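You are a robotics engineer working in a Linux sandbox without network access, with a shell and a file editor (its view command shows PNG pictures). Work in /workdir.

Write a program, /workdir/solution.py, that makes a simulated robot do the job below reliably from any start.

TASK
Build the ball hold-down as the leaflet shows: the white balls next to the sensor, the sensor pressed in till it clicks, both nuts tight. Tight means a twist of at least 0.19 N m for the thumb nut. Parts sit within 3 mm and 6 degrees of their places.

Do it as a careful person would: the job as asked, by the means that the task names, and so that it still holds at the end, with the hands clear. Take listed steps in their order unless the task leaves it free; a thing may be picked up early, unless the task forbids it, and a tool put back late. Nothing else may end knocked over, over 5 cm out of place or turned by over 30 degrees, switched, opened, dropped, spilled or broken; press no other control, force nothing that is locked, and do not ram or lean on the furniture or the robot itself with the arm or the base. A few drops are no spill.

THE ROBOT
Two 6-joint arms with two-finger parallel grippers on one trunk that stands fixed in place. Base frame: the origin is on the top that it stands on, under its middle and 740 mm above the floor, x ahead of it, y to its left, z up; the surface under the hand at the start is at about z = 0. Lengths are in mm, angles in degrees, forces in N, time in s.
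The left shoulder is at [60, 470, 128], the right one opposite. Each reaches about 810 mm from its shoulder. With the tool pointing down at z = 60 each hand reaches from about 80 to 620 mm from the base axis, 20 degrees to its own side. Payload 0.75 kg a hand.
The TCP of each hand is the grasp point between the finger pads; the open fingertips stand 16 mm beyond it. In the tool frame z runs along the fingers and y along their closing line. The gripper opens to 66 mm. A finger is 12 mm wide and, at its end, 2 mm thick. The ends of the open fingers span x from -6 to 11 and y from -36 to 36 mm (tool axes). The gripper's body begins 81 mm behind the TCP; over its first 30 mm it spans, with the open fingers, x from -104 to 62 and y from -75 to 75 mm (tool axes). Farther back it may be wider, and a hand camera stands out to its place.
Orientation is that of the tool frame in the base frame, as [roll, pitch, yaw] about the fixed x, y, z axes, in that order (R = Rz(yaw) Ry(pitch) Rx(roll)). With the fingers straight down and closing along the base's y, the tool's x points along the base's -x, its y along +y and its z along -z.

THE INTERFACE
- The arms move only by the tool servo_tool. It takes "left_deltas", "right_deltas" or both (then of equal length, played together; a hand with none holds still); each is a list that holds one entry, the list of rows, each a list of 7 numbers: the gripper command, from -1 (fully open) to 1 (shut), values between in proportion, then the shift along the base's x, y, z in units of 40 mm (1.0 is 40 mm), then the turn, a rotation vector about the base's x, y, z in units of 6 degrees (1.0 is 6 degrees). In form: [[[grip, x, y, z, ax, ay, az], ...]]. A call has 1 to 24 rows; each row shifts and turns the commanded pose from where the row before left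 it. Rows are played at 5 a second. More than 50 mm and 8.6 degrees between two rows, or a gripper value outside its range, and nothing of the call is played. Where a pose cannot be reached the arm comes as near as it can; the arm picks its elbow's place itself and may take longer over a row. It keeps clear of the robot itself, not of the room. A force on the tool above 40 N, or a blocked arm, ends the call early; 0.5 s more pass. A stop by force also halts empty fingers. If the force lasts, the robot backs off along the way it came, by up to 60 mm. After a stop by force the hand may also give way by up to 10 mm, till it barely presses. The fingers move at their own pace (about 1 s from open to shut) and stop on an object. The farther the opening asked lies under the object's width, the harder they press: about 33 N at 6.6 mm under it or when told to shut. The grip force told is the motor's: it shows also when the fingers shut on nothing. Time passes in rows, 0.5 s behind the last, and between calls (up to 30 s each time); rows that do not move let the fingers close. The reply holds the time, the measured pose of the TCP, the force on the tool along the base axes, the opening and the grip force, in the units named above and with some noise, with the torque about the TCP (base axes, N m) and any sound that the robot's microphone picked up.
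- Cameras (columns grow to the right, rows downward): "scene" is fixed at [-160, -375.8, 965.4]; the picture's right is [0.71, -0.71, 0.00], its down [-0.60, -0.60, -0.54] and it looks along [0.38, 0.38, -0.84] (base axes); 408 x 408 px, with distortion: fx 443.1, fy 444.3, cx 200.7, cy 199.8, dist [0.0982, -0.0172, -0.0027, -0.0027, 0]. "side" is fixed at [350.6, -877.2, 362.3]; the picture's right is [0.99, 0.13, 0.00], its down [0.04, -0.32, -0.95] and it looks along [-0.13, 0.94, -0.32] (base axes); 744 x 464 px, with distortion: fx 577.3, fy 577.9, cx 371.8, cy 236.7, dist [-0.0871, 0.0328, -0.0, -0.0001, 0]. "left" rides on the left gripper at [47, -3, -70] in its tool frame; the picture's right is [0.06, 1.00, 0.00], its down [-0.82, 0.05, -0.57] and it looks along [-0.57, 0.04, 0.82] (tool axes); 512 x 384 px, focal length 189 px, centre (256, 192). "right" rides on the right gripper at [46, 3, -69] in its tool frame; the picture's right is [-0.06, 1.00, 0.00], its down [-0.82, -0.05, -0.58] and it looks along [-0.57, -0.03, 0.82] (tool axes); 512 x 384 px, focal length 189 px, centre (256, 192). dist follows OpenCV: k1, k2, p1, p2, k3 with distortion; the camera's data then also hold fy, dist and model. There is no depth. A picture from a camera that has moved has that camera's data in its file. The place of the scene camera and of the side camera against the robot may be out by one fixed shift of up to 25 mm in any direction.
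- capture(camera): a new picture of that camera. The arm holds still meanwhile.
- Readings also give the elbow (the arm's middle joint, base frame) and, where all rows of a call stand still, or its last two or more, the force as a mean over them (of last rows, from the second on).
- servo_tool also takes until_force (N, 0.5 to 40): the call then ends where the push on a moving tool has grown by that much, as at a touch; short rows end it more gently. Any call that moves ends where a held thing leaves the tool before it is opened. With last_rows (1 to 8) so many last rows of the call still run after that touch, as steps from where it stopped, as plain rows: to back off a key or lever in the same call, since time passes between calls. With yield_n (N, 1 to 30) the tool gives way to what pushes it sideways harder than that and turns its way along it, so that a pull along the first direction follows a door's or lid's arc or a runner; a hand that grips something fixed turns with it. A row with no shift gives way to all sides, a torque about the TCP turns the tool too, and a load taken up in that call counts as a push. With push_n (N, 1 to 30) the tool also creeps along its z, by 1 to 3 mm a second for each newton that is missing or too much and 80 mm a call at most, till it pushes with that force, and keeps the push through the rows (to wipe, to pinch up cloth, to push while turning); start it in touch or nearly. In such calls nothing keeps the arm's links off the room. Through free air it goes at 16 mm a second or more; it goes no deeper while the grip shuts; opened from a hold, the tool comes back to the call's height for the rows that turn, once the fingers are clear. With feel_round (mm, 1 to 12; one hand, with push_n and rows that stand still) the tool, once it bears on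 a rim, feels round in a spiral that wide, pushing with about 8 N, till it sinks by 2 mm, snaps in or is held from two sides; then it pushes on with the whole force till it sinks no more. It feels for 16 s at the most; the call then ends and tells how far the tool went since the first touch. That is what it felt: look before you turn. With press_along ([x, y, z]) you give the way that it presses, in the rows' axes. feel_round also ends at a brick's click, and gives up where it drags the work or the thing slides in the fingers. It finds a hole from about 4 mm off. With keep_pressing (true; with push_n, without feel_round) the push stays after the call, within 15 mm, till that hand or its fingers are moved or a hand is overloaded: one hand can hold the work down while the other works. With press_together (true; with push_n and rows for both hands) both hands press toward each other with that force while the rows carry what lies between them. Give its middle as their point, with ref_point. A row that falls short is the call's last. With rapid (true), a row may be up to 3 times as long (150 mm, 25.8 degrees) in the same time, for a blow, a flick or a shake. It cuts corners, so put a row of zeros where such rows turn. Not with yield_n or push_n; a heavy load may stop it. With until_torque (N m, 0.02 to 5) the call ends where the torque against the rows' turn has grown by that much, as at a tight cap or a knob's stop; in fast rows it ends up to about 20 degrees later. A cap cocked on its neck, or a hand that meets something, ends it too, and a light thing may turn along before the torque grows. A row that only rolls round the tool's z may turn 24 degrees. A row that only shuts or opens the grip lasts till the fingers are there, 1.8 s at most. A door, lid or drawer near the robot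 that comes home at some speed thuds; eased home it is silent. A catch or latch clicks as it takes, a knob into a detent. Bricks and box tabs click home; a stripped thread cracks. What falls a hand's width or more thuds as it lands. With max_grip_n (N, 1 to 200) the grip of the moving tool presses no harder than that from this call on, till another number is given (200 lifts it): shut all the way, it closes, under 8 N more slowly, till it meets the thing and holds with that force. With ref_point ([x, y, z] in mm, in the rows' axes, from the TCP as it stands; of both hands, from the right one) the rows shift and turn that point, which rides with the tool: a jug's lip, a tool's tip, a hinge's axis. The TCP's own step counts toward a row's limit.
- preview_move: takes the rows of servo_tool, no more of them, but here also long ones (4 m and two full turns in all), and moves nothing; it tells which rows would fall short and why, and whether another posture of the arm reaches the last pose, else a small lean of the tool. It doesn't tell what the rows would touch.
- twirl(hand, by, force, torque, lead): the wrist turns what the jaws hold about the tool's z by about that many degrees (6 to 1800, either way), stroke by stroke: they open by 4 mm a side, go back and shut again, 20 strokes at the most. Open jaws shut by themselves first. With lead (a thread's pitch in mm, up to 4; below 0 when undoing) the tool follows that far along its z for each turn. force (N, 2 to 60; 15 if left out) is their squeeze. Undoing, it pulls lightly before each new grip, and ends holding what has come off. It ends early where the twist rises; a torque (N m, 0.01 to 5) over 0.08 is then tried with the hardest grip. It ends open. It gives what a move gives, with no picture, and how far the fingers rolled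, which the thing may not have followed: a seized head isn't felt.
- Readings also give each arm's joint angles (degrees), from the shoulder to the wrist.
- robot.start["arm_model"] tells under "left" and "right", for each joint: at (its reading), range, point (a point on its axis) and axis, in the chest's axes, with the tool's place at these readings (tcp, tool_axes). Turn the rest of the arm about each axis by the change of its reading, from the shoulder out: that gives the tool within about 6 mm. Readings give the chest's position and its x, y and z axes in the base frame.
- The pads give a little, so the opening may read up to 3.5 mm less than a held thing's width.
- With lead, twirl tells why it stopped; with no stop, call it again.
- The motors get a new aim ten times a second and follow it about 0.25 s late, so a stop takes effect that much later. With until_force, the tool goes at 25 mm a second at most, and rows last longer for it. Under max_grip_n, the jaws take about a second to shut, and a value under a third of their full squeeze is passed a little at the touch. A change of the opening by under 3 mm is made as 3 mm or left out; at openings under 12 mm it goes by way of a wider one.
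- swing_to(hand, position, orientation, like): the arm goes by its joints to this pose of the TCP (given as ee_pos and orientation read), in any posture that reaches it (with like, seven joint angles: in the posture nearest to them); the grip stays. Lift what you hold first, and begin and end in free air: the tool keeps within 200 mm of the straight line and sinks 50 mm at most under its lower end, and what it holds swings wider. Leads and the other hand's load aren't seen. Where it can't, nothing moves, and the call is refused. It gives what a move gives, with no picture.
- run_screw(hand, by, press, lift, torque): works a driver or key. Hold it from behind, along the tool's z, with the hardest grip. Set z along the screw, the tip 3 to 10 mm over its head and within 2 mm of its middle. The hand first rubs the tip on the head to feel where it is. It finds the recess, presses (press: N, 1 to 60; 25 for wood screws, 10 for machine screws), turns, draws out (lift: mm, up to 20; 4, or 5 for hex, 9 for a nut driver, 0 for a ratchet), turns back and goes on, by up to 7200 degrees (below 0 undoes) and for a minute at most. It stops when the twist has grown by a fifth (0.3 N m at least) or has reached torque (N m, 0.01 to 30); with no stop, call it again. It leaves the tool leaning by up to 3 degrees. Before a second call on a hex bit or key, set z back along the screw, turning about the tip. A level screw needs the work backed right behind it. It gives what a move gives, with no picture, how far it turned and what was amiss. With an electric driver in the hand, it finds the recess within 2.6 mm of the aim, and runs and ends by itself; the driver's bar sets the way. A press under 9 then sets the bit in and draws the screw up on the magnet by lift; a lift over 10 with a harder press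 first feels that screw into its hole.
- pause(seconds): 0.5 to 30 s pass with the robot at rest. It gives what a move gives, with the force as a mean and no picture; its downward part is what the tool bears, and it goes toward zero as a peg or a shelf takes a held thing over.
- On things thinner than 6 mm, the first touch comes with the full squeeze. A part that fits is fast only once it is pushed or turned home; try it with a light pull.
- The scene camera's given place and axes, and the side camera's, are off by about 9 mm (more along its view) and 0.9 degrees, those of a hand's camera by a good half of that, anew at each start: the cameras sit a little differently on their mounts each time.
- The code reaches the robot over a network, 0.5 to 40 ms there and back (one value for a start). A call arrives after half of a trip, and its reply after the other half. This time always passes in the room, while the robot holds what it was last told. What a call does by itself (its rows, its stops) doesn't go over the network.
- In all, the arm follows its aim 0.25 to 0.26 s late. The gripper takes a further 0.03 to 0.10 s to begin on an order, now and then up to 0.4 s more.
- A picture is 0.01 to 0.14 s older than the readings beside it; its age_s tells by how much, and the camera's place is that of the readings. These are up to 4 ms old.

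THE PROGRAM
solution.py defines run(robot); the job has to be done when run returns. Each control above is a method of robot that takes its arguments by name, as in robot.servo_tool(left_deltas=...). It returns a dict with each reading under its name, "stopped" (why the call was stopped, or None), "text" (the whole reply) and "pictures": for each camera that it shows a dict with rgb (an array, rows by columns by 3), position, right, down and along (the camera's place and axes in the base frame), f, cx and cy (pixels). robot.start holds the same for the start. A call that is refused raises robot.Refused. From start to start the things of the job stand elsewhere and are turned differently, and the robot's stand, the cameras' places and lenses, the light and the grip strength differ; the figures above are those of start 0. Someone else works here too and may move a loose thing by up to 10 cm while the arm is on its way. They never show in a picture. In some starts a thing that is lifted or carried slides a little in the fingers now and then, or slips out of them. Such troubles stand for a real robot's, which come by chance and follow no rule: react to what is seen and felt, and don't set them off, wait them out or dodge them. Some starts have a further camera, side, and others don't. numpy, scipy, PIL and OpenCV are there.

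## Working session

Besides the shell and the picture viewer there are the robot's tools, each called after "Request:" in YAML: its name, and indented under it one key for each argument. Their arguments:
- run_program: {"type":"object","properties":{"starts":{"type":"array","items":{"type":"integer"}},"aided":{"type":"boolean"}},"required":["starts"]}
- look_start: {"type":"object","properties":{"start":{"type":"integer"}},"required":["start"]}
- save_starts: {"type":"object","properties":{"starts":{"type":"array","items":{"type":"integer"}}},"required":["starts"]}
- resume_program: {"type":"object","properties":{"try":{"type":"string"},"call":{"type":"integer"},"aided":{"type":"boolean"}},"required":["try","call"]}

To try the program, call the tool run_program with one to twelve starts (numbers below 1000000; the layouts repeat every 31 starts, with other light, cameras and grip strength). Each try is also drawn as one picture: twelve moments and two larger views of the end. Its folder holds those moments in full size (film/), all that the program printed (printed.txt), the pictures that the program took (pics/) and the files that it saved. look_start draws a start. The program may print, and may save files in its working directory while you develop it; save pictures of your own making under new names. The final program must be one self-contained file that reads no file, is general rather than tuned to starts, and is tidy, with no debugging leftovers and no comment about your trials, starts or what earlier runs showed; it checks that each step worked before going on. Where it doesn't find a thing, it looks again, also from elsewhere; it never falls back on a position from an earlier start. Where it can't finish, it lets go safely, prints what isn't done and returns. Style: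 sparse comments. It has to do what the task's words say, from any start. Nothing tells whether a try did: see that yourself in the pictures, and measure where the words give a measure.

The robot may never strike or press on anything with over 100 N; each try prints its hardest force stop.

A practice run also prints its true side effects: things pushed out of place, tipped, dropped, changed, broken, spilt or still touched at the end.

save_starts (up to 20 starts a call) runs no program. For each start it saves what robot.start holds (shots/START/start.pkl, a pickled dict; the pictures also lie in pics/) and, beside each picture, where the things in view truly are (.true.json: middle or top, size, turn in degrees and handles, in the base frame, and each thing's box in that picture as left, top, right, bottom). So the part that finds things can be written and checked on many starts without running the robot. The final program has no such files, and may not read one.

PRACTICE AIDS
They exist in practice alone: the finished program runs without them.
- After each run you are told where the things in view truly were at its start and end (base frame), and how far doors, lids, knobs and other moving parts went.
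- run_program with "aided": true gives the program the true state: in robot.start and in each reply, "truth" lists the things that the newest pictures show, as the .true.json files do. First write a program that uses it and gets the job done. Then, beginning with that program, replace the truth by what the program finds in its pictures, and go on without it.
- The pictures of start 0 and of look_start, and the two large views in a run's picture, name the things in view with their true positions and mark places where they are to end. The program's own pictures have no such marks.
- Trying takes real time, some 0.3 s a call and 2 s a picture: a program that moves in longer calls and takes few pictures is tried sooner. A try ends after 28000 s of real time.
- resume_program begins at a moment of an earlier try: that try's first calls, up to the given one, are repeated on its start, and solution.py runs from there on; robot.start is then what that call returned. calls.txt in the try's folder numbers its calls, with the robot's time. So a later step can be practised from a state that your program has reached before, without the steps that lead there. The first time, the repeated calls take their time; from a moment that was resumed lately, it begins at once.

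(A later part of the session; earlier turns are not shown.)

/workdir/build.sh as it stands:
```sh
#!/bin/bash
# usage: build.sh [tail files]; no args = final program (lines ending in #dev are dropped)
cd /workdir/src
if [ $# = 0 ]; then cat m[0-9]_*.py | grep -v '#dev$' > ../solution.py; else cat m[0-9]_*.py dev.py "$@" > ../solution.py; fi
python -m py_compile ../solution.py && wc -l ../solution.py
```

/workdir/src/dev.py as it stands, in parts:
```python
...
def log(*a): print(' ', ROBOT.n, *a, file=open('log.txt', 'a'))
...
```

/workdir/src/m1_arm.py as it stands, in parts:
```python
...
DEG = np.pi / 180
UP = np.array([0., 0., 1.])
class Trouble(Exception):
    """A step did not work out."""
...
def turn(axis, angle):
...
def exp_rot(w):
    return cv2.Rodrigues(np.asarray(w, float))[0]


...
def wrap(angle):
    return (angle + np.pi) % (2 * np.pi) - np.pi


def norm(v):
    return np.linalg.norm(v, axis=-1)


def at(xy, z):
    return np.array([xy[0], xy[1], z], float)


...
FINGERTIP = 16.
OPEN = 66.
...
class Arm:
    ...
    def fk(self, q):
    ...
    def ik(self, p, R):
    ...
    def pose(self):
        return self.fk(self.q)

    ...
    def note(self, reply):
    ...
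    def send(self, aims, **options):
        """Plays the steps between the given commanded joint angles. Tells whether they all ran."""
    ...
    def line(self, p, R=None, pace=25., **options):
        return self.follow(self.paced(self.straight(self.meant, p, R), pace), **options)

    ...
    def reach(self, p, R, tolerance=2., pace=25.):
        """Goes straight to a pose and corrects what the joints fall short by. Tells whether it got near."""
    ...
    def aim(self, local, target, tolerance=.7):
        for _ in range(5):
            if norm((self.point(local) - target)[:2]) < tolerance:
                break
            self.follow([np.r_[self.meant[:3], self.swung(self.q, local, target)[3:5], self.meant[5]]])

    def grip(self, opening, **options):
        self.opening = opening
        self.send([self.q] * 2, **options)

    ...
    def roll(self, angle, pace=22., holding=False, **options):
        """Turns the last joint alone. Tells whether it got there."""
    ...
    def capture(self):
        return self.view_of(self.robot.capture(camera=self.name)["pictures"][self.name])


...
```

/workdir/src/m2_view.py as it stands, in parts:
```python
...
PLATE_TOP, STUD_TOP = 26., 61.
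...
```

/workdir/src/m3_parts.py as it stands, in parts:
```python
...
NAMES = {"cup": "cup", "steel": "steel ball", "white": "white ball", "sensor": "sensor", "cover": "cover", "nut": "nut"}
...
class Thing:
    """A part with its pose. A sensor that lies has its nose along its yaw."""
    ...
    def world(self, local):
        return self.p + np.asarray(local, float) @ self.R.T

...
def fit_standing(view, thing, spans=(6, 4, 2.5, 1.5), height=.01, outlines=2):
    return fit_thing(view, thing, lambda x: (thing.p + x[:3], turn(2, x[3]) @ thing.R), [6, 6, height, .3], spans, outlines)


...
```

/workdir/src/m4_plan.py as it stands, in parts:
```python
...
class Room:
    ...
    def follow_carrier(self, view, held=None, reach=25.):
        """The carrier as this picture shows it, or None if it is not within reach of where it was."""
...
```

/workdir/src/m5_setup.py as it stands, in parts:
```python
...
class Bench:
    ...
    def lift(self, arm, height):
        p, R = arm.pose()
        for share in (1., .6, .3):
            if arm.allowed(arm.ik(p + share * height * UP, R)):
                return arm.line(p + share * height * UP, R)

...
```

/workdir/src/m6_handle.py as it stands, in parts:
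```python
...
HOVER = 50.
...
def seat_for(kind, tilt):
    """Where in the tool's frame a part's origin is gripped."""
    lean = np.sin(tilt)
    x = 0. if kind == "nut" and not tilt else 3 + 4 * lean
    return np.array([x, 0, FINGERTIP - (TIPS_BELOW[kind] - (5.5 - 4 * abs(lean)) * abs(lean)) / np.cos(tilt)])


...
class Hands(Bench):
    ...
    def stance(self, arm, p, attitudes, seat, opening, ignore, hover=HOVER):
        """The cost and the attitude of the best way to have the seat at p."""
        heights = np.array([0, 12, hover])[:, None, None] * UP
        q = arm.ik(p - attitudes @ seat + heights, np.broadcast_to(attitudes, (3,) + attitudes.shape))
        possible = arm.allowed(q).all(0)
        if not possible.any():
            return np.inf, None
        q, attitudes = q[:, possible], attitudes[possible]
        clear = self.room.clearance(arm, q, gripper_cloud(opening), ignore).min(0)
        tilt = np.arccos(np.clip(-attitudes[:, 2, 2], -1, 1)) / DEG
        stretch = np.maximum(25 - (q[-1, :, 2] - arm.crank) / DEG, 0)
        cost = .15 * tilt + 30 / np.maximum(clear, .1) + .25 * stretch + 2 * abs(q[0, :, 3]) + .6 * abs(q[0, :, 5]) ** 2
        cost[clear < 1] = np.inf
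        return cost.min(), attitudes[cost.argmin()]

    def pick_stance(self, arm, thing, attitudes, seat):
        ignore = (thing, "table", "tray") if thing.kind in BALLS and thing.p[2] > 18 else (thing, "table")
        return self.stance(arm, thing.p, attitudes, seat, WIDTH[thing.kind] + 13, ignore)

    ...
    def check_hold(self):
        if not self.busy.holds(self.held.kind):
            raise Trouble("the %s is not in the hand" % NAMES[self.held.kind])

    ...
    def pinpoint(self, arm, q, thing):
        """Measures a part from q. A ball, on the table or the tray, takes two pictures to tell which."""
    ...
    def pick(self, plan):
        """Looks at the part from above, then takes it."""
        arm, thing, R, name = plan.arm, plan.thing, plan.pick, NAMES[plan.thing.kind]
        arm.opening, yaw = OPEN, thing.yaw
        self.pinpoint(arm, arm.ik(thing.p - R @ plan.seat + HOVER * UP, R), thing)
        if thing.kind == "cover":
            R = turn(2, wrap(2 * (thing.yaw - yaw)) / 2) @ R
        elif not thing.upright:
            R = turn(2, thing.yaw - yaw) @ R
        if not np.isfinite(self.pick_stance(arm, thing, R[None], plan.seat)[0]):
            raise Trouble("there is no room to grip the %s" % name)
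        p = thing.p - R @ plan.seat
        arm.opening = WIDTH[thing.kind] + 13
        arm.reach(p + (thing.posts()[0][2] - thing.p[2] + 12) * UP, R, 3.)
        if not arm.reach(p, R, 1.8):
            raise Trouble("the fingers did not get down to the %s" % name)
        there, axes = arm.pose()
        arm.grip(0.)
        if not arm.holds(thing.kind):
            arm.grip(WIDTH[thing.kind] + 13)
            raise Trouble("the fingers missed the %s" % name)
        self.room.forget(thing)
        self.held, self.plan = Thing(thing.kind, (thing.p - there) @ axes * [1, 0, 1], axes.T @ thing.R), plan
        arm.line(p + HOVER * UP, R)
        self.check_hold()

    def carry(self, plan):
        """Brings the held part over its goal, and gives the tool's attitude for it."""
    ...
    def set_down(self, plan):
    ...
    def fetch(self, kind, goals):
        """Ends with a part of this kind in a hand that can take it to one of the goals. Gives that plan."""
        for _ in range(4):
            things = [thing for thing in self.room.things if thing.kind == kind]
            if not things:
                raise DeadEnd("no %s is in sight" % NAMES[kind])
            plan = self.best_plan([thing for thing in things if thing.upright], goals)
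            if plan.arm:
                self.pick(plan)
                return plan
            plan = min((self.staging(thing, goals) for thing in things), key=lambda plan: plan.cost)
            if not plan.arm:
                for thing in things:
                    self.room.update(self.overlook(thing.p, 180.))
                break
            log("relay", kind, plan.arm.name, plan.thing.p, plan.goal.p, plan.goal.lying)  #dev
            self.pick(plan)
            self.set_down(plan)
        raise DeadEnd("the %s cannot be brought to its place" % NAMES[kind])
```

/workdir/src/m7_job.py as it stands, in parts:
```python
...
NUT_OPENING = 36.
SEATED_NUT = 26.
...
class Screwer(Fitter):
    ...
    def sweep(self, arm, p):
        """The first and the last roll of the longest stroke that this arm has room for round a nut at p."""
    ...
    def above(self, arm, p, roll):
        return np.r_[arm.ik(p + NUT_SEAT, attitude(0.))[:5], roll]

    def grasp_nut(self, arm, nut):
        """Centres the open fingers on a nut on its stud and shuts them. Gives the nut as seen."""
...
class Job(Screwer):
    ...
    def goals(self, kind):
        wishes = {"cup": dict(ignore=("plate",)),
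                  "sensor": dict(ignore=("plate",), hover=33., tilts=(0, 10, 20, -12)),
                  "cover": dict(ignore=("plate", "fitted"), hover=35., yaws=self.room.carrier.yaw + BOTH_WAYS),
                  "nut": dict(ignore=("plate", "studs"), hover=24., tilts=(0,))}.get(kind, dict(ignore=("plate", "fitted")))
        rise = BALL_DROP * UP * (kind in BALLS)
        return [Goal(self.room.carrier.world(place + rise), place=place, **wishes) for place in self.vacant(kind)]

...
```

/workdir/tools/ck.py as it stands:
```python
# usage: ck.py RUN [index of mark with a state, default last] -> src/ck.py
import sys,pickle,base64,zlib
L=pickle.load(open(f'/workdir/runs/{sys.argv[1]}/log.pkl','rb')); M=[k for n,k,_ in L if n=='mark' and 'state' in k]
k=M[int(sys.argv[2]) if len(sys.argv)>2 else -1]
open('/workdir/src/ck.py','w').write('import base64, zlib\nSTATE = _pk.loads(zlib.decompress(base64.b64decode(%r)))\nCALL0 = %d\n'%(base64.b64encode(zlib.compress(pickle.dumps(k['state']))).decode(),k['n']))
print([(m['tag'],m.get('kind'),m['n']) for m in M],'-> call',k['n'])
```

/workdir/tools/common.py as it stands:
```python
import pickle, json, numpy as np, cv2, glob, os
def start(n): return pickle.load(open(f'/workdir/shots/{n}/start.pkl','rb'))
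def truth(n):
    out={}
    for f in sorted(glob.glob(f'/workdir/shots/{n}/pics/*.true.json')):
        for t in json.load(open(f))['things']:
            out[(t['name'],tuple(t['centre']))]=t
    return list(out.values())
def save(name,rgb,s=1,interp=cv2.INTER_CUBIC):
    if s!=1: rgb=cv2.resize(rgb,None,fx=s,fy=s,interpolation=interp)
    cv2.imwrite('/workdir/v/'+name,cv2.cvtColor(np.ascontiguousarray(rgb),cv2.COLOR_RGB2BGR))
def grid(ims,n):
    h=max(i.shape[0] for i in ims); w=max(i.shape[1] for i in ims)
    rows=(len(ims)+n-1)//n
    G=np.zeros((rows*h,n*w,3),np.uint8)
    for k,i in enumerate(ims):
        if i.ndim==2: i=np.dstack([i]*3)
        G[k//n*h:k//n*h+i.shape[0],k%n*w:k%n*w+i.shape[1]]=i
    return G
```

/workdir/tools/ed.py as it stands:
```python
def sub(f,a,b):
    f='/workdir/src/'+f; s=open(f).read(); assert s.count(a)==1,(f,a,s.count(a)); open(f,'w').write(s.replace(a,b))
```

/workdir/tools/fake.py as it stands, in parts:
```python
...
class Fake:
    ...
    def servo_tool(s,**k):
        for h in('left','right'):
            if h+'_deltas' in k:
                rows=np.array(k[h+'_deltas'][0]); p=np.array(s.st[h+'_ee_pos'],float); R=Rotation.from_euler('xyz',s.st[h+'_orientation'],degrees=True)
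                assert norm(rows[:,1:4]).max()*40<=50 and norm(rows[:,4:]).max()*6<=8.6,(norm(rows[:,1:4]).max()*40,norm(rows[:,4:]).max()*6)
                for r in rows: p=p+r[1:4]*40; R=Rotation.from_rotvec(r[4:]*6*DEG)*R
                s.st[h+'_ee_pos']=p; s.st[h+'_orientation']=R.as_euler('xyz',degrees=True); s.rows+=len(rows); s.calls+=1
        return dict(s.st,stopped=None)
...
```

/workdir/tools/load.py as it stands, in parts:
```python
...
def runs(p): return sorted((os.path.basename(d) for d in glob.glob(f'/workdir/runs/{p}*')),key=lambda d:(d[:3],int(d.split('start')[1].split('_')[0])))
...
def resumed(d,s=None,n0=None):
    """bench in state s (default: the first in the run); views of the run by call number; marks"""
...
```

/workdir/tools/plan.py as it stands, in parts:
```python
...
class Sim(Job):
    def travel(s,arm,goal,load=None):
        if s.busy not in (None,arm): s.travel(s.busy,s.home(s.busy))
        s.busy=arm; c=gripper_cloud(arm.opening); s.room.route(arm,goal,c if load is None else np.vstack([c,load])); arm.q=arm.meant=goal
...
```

View /workdir/v/a.png

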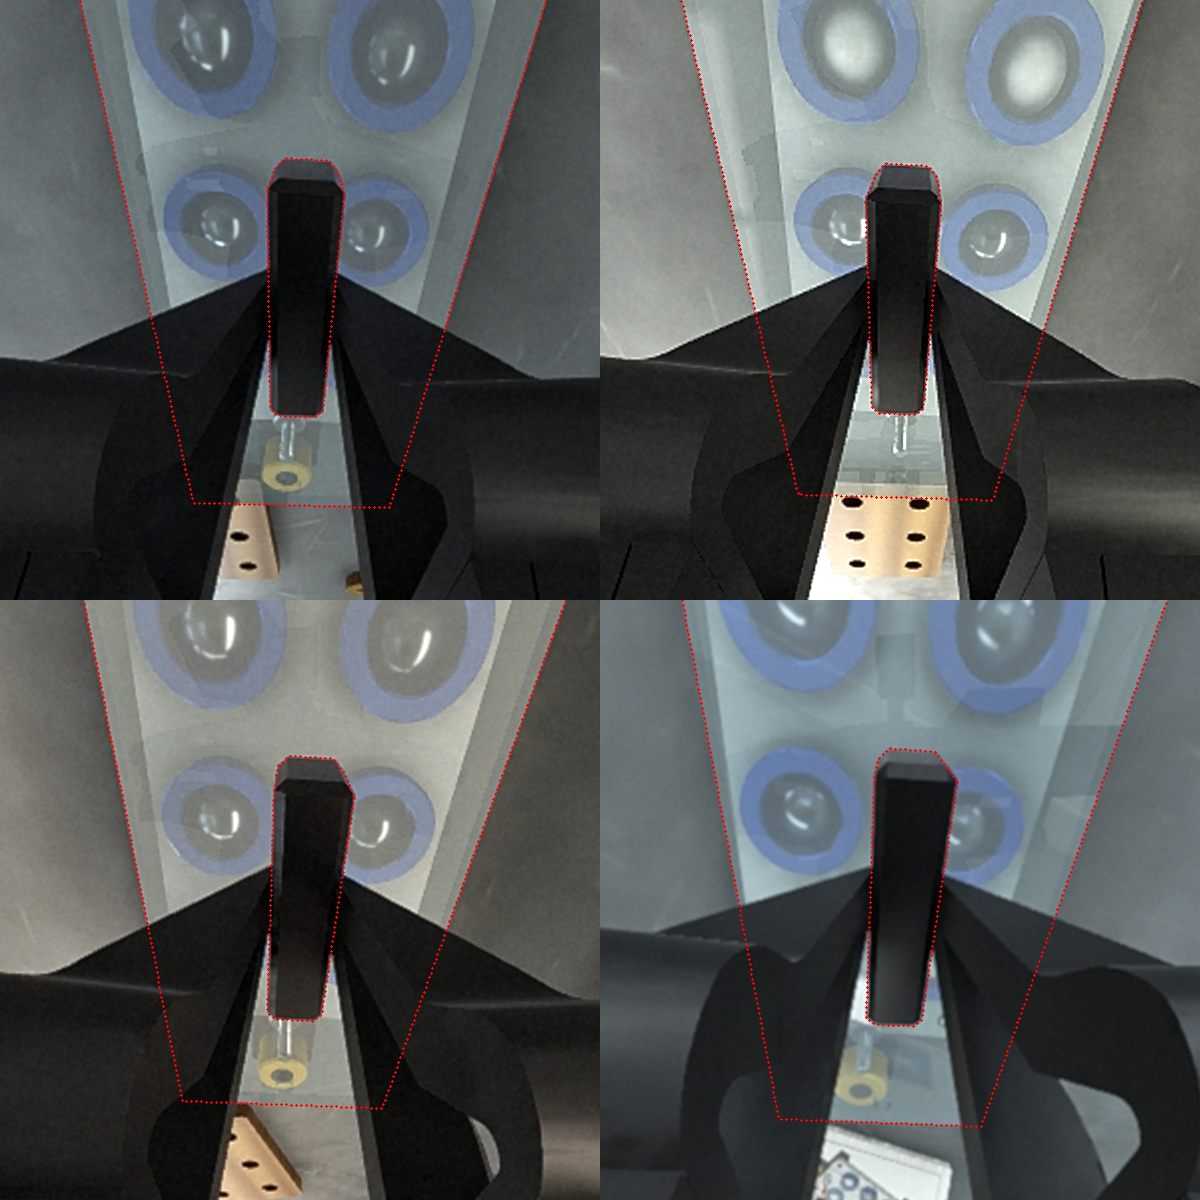

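```bash
cd /workdir/tools; cat > t2.py <<'E'
from load import *
A=[]
for d in runs('033')+runs('034'):
    b=resumed(d); last={}
    for n,(nm,k,rep) in b.replies.items():
        if nm!='servo_tool': continue
        h='left' if 'left_deltas' in k else 'right'; a=b.arms[h=='right']; rows=np.array(k[h+'_deltas'][0]); a.note(rep); p,R=a.pose()
        if h in last and len(rows)==2 and not rep['stopped']:
            p0,R0,q0,n0,m0=last[h]; dp=rows[:,1:4].sum(0)*40; w=rows[:,4:].sum(0)*6*DEG; R1=exp_rot(w)@R0
            wrist=dp-a.hand*(R1[:,2]-R0[:,2])
            if norm(wrist)<.15 and abs(w@R[:,2])<1*DEG and abs(rep[h+'_wrist_force'][2])<3: A.append([(a.q[2]-a.crank)/DEG,*((p-a.hand*R[:,2])-(p0-a.hand*R0[:,2])),norm(dp),norm((p-p0-dp)[:2])])
        last[h]=p,R,a.q.copy(),n,len(rows)
A=np.array(A)
for lo,hi in((0,15),(15,25),(25,35),(35,45),(45,55),(55,65),(65,80),(80,130)):
    B=A[(A[:,0]>=lo)&(A[:,0]<hi)]
    if len(B): print(lo,hi,len(B),'wrist rms xy %.2f z %.2f max z %.1f'%(np.sqrt((B[:,1:3]**2).sum(1).mean()),np.sqrt((B[:,3]**2).mean()),abs(B[:,3]).max()),'tip err %.2f of %.2f'%(np.sqrt((B[:,5]**2).mean()),B[:,4].mean()))
E
python t2.py
```

```text
0 15 24 wrist rms xy 0.94 z 4.72 max z 13.3 tip err 1.10 of 1.83
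15 25 16 wrist rms xy 0.46 z 2.94 max z 6.1 tip err 1.16 of 1.71
25 35 1 wrist rms xy 0.22 z 2.86 max z 2.9 tip err 0.83 of 1.37
35 45 19 wrist rms xy 0.33 z 0.82 max z 2.9 tip err 1.22 of 1.46
45 55 5 wrist rms xy 0.36 z 0.22 max z 0.3 tip err 0.89 of 1.43
55 65 20 wrist rms xy 0.28 z 0.63 max z 2.6 tip err 1.22 of 1.36
65 80 6 wrist rms xy 0.42 z 0.33 max z 0.6 tip err 1.45 of 1.76
80 130 39 wrist rms xy 0.37 z 0.14 max z 0.3 tip err 1.12 of 1.49
```

```bash
cd /workdir/tools; cat > t2.py <<'E'
from load import *
A=[]
for d in runs('033')+runs('034'):
    b=resumed(d); last={}
    for n,(nm,k,rep) in b.replies.items():
        if nm!='servo_tool': continue
        h='left' if 'left_deltas' in k else 'right'; a=b.arms[h=='right']; rows=np.array(k[h+'_deltas'][0]); a.note(rep); p,R=a.pose()
        if h in last and len(rows)==2 and not rep['stopped']:
            p0,R0,q0,n0,m0=last[h]; dp=rows[:,1:4].sum(0)*40; w=rows[:,4:].sum(0)*6*DEG; R1=exp_rot(w)@R0
            wrist=dp-a.hand*(R1[:,2]-R0[:,2])
            if norm(wrist)<.15 and abs(w@R[:,2])<1*DEG and (a.q[2]-a.crank)>35*DEG:
                dq=(a.ik(p0+dp,R1)-q0)/DEG; A.append([n,*dq[3:],*((a.q-q0)/DEG)])
        last[h]=p,R,a.q.copy(),n,len(rows)
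A=np.array(A); print(A[:45].round(2))
for j in (0,1): print(np.polyfit(A[:,1+j],A[:,7+j],1),np.std(A[:,7+j]-np.polyval(np.polyfit(A[:,1+j],A[:,7+j],1),A[:,1+j])))
E
python t2.py
```

```text
[[321.    -0.3   -0.13   0.01   0.02  -0.02  -0.    -0.08  -0.4    0.03]
 [322.     0.13   0.3   -0.     0.01   0.06  -0.18  -0.24   0.45  -0.02]
 [323.     0.23   0.05  -0.01   0.    -0.01  -0.01   0.     0.02  -0.  ]
 [324.     0.12  -0.23  -0.     0.01   0.03  -0.15   0.5   -0.03   0.08]
 [ 61.     0.08   0.44  -0.02  -0.    -0.09   0.11   0.22   0.27  -0.06]
 [114.    -0.12  -0.16   0.    -0.01  -0.05   0.06  -0.12  -0.41  -0.05]
 [131.     0.08  -0.37  -0.01   0.02  -0.03   0.02  -0.02  -0.3    0.03]
 [ 76.    -0.28  -0.58  -0.04   0.    -0.01  -0.    -0.37  -0.58   0.24]
 [ 77.     0.38   0.32   0.01   0.06  -0.03  -0.     0.01   0.33   0.03]
 [ 83.    -0.07  -0.17  -0.01   0.01   0.03  -0.18  -0.24  -0.55   0.04]
 [266.     0.16  -0.52  -0.01  -0.03   0.08  -0.15   0.44  -0.36  -0.06]
 [290.    -0.3   -0.1    0.01   0.01   0.02  -0.54  -0.     0.16  -0.01]
 [291.    -0.08   0.67   0.06   0.02   0.02  -0.02  -0.11   0.21   0.04]
 [292.     0.13   0.1    0.     0.     0.     0.     0.     0.     0.  ]
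 [293.    -0.     0.09   0.01   0.     0.     0.     0.     0.     0.  ]
 [313.    -0.36   0.25   0.02   0.01  -0.04   0.05  -0.41  -0.03  -0.04]
 [314.     0.4   -0.1   -0.02  -0.03   0.03  -0.09   0.59   0.49  -0.01]
 [315.    -0.4   -0.25   0.02   0.06  -0.02   0.03  -0.59  -0.34   0.14]
 [316.     0.3   -0.03  -0.01   0.     0.04  -0.13   0.41   0.11   0.05]
 [325.    -0.35  -0.31   0.01   0.    -0.03   0.04   0.01  -0.1   -0.  ]
 [326.    -0.09  -0.08   0.    -0.03  -0.02   0.    -0.48  -0.71  -0.01]
 [327.     0.53   0.56  -0.02   0.    -0.01   0.08   0.7    0.26   0.03]
 [328.    -0.46   0.1    0.02   0.03  -0.01   0.09  -0.32   0.1    0.  ]
 [377.    -0.5    0.82   0.11  -0.03  -0.07   0.08  -0.37   1.09  -0.62]
 [378.     0.4   -0.52  -0.07   0.05   0.02  -0.01  -0.01  -0.59   0.09]
 [395.     0.46   0.03  -0.02   0.04   0.06  -0.04   0.46   0.11   0.12]
 [396.    -0.46  -0.09   0.01   0.02   0.03   0.01  -0.31  -0.11   0.06]
 [405.    -0.11  -0.3   -0.03   0.04   0.02  -0.08  -0.4    0.04   0.12]
 [406.     0.32  -0.08  -0.02  -0.03   0.05  -0.08   0.08  -0.62  -0.13]
 [407.     0.06   0.55   0.05   0.01  -0.05   0.06   0.47   0.68  -0.14]
 [423.     0.37  -0.2   -0.04   0.01   0.04  -0.08  -0.1   -0.49   0.09]
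 [424.     0.11   0.5    0.04  -0.02  -0.09   0.13   0.64   0.32  -0.24]
 [425.    -0.45  -0.29  -0.01   0.02   0.05  -0.04  -0.4   -0.03   0.11]
 [456.     0.77   0.58  -0.03   0.     0.04  -0.01   0.71   0.62  -0.24]
 [463.     0.86   0.26  -0.03  -0.     0.03  -0.17   0.9    0.33  -0.56]
 [501.     0.32   0.22  -0.01   0.03   0.04  -0.03   0.05   0.08   0.02]
 [502.    -0.35   0.12   0.01  -0.02  -0.     0.01  -0.13   0.18   0.  ]
 [101.     0.47  -0.2   -0.03   0.05   0.02  -0.01   0.3   -0.72   0.09]
 [102.    -0.38   0.45   0.02  -0.05  -0.05   0.    -0.12   0.44  -0.09]
 [118.     0.4    0.4   -0.01  -0.03  -0.1    0.16   0.07   0.26  -0.05]
 [355.     0.13   0.67   0.01   0.04  -0.05   0.11   0.05   1.04   0.  ]
 [356.    -0.24  -0.53   0.    -0.03  -0.02  -0.04  -0.12  -0.34   0.02]
 [370.    -0.05  -0.34  -0.01  -0.04  -0.04   0.1   -0.26  -0.73   0.17]
 [371.     0.42   0.3   -0.02  -0.13   0.04  -0.1    0.49   0.28  -0.04]
 [378.    -0.29   0.33   0.03   0.01   0.01  -0.04  -0.37   0.21  -0.44]]
[0.75 0.  ] 0.22228910772602778
[ 1.02 -0.06] 0.25249251668810263
```

```bash
cd /workdir/tools; cat > e.py <<'E'
from ed import sub
sub('m6_handle.py','''        stretch = np.maximum(25 - (q[-1, :, 2] - arm.crank) / DEG, 0)
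        cost = .15 * tilt + 30 / np.maximum(clear, .1) + .25 * stretch + 2 * abs(q[0, :, 3]) + .6 * abs(q[0, :, 5]) ** 2''',
'''        stretch = np.maximum(50 - (q[1, :, 2] - arm.crank) / DEG, 0)
        cost = .15 * tilt + 30 / np.maximum(clear, .1) + .4 * stretch + 2 * abs(q[0, :, 3]) + .6 * abs(q[0, :, 5]) ** 2''')
sub('m6_handle.py','''    x = 0. if kind == "nut" and not tilt else 3 + 4 * lean
    return np.array([x, 0, FINGERTIP''','''    return np.array([2.5 + 4 * lean, 0, FINGERTIP''')
sub('m7_job.py','hover=24., tilts=(0,))','hover=24., tilts=(0, 10, 20, -12, -22))')
sub('m6_handle.py','''        """Looks at the part from above, then takes it."""
        arm, thing, R, name = plan.arm, plan.thing, plan.pick, NAMES[plan.thing.kind]
        arm.opening, yaw = OPEN, thing.yaw
        self.pinpoint(arm, arm.ik(thing.p - R @ plan.seat + HOVER * UP, R), thing)
        if thing.kind == "cover":
            R = turn(2, wrap(2 * (thing.yaw - yaw)) / 2) @ R
        elif not thing.upright:
            R = turn(2, thing.yaw - yaw) @ R
        if not np.isfinite(self.pick_stance(arm, thing, R[None], plan.seat)[0]):
            raise Trouble("there is no room to grip the %s" % name)
''','''        """Looks at the part from above, then takes it. Gives False if what it sees calls for a new plan."""
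        arm, thing, R, name = plan.arm, plan.thing, plan.pick, NAMES[plan.thing.kind]
        arm.opening, planned = OPEN, replace(thing)
        self.pinpoint(arm, arm.ik(thing.p - R @ plan.seat + HOVER * UP, R), thing)
        turned = wrap(thing.yaw - planned.yaw)
        turned = wrap(2 * turned) / 2 if thing.kind == "cover" else turned * (not thing.upright)
        R = turn(2, turned) @ R
        if abs(turned) > 25 * DEG or thing.upright != planned.upright or self.pick_stance(arm, thing, R[None], plan.seat)[1] is None:
            return False
''')
sub('m6_handle.py','''        arm.line(p + HOVER * UP, R)
        self.check_hold()
''','''        arm.line(p + HOVER * UP, R)
        self.check_hold()
        return True
''')
sub('m6_handle.py','''        return cost.min(), attitudes[cost.argmin()]''','''        return cost.min(), attitudes[cost.argmin()] if np.isfinite(cost.min()) else None''')
sub('m6_handle.py','''        for _ in range(4):
            things = [thing for thing in self.room.things if thing.kind == kind]''','''        for _ in range(6):
            things = [thing for thing in self.room.things if thing.kind == kind]''')
sub('m6_handle.py','''                self.pick(plan)
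                return plan
''','''                if self.pick(plan):
                    return plan
                continue
''')
sub('m6_handle.py','''            self.pick(plan)
            self.set_down(plan)
''','''            if self.pick(plan):
                self.set_down(plan)
''')
E
python e.py; cat > ../src/x6.py <<'E'
FIRST_STEP = 6
def yaws():
    T = ROBOT.truth or []
    c = [t['yaw'] for t in T if 'carrier' in t['name']]
    n = min([t for t in T if 'nut' in t['name']], key=lambda t: norm(np.array(t['centre']) - BUSY[0].pose()[0]))
    return '%d/%s z%d' % (n['yaw'], c and int(c[0]), n['centre'][2])
BUSY = [None]
def screw_down(self, place):
    global NUT_SEAT
    NUT_SEAT = np.array([0., 0., 13.])
    nut = Thing("nut", self.room.carrier.world(place), np.eye(3))
    sweeps = {arm: self.sweep(arm, at(nut.p, PLATE_TOP + SEATED_NUT)) for arm in self.arms}
    arm = BUSY[0] = max(self.arms, key=lambda arm: np.ptp(sweeps[arm]) - norm(nut.p - arm.shoulder) / 300)
    first, last = sweeps[arm]
    arm.opening = NUT_OPENING
    self.travel(arm, self.above(arm, nut.p + 24 * UP, first))
    carrier = self.room.follow_carrier(arm.capture())
    nut.p = carrier.world(place) if carrier else nut.p
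    def st(tag): 
        p, R = arm.pose(); log(tag, 'q6 %.1f T %.2f w %.1f' % (arm.q[5] / DEG, arm.twist, arm.width), (nut.p - p) @ R, arm.force, yaws(), 'STOP' if arm.reply['stopped'] else '')
    def steps(n, d=4):
        for i in range(n): arm.roll(arm.meant[5] + d * DEG, holding=True); st(' step')
    seated = False
    for k in range(10):
        nut = self.grasp_nut(arm, nut); st('grasp z %.1f' % nut.p[2])
        while arm.meant[5] < last - DEG and not seated:
            free = arm.roll(min(last, arm.meant[5] + (152 if nut.p[2] > 53.6 else 50) * DEG), 8., holding=True, until_torque=.07); st(' run')
            if not free or arm.twist > .12:
                steps(3); seated = arm.twist > .11
        arm.grip(NUT_OPENING)
        arm.roll(first)
        if seated: break
    def regrasp(x=2.5, roll=-60):
        global NUT_SEAT
        nonlocal nut
        arm.grip(NUT_OPENING); arm.roll(roll * DEG)
        NUT_SEAT = np.array([0., 0., 13.])
        view = arm.capture(); self.room.follow_carrier(view); nut, fit = fit_standing(view, nut, (12, 8, 5, 3, 2, 1.5), 2.5)
        R = arm.fk(self.above(arm, nut.p, arm.meant[5]))[1]; seat = np.array([x, 0, 12.])
        arm.reach(nut.p - R @ seat, R, 1.7, 12.); arm.aim(seat, nut.p); arm.grip(0.); st('regrasp')
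    def raw(deg, **o):
        rows = [[1., 0, 0, 0, *(arm.pose()[1][:, 2] * d / 6)] for d in deg]
        arm.note(ROBOT.servo_tool(**{arm.name + '_deltas': [rows]}, **o)); arm.command = arm.command + np.eye(6)[5] * sum(deg) * DEG; arm.meant = arm.meant + np.eye(6)[5] * sum(deg) * DEG
    regrasp(); steps(16, 3)
    regrasp(roll=-53); arm.roll(arm.meant[5] + 44 * DEG, 22., holding=True); st('fast')
    regrasp(roll=-47)
    for i in range(4): raw([14, -10, 0]); st('wiggle')
    regrasp(roll=-40)
    try: raw([25, 25, 0], rapid=True); st('rapid')
    except ROBOT.Refused as e: log('refused', e)
    regrasp(roll=-36)
    for i in range(3):
        arm.opening = 29.; arm.send([arm.q] * 2); arm.opening = 0.
        raw([4, 4, 4, 4]); st('shut on the move'); arm.grip(NUT_OPENING); arm.roll(arm.meant[5] - 9 * DEG)
    regrasp(roll=-30); steps(8, -3)
    arm.grip(NUT_OPENING); self.lift(arm, HOVER)
Job.screw_down = screw_down
E
python ck.py 034_start2 | cut -c1-1500
```

```text
[('state', 'finding the carrier', 49), ('fetched', 'cup', 57), ('fetched', 'cup', 72), ('fetched', 'cup', 86), ('fetched', 'cup', 100), ('fetched', 'cup', 114), ('fetched', 'cup', 128), ('state', 'the cups', 137), ('fetched', 'steel', 147), ('fetched', 'steel', 163), ('fetched', 'steel', 178), ('fetched', 'steel', 194), ('state', 'the steel balls', 201), ('fetched', 'white', 209), ('fetched', 'white', 222), ('state', 'the white balls', 229), ('fetched', 'sensor', 249), ('state', 'the sensor', 263), ('state', 'pressing the sensor home', 263), ('fetched', 'cover', 271), ('trouble', None, 284), ('trouble', None, 345), ('trouble', None, 395), ('trouble', None, 445)] -> call 445
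```

```bash
cd /workdir; python tools/ck.py 034_start2 18 | tail -c 30; ./build.sh ck.py x6.py
```

```text
ble', None, 445)] -> call 263
1893 ../solution.py
```

Request:
resume_program:
  try: "034_start2"
  call: 263
  aided: true

```text
start 2: the program ran to its end; ended at 1017 s after 415 calls; force stops 0; side effects: none; picture: runs/035_start2/film.png
truly, at the start (base frame, mm): ball carrier middle [275.0, 21.0, 31.0], turned 90.0 degrees; ball cup middle [110.0, 206.0, 11.0], turned -2.0 degrees; ball cup middle [328.0, 275.0, 11.0], turned -156.0 degrees; ball cup middle [135.0, 338.0, 11.0], turned 71.0 degrees; ball cup middle [267.0, 351.0, 11.0], turned -36.0 degrees; ball cup middle [174.0, 211.0, 11.0], turned -98.0 degrees; ball cup middle [323.0, 194.0, 11.0], turned 1.0 degrees; steel ball middle [290.0, -270.0, 22.0], turned -90.0 degrees; steel ball middle [395.0, -145.0, 13.0], turned 180.0 degrees; steel ball middle [290.0, -320.0, 22.0], turned -90.0 degrees; steel ball middle [176.0, -167.0, 13.0], turned 118.0 degrees; nylon ball middle [404.0, -83.0, 13.0], turned 69.0 degrees; nylon ball middle [191.0, -399.0, 13.0], turned -126.0 degrees; ball cover middle [488.0, 257.0, 14.0], turned -36.0 degrees; thumb nut middle [419.0, -231.0, 7.0], turned -133.0 degrees; thumb nut middle [367.0, -223.0, 7.0], turned -13.0 degrees
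truly, at the end (base frame, mm): ball carrier middle [273.0, 19.0, 31.0], turned 87.0 degrees; ball cup middle [248.0, 55.0, 25.0], turned -57.0 degrees; ball cup middle [301.0, 52.0, 25.0], turned -177.0 degrees; ball cup middle [296.0, -56.0, 25.0], turned 174.0 degrees; ball cup middle [243.0, -53.0, 25.0], turned -87.0 degrees; ball cup middle [299.0, -2.0, 25.0], turned -135.0 degrees; ball cup middle [245.0, 0.0, 25.0], turned 8.0 degrees; steel ball middle [245.0, 0.0, 23.0], turned -112.0 degrees; steel ball middle [243.0, -53.0, 23.0], turned 117.0 degrees; steel ball middle [296.0, -56.0, 23.0], turned -69.0 degrees; steel ball middle [299.0, -2.0, 23.0], turned 65.0 degrees; nylon ball middle [301.0, 52.0, 23.0], turned -34.0 degrees; nylon ball middle [248.0, 55.0, 23.0], turned -70.0 degrees; ball cover middle [271.0, 0.0, 54.0], turned 87.0 degrees; thumb nut middle [276.0, 93.0, 52.0], turned -67.0 degrees; thumb nut middle [267.0, -95.0, 52.0], turned 26.0 degrees
all steps gone through
```

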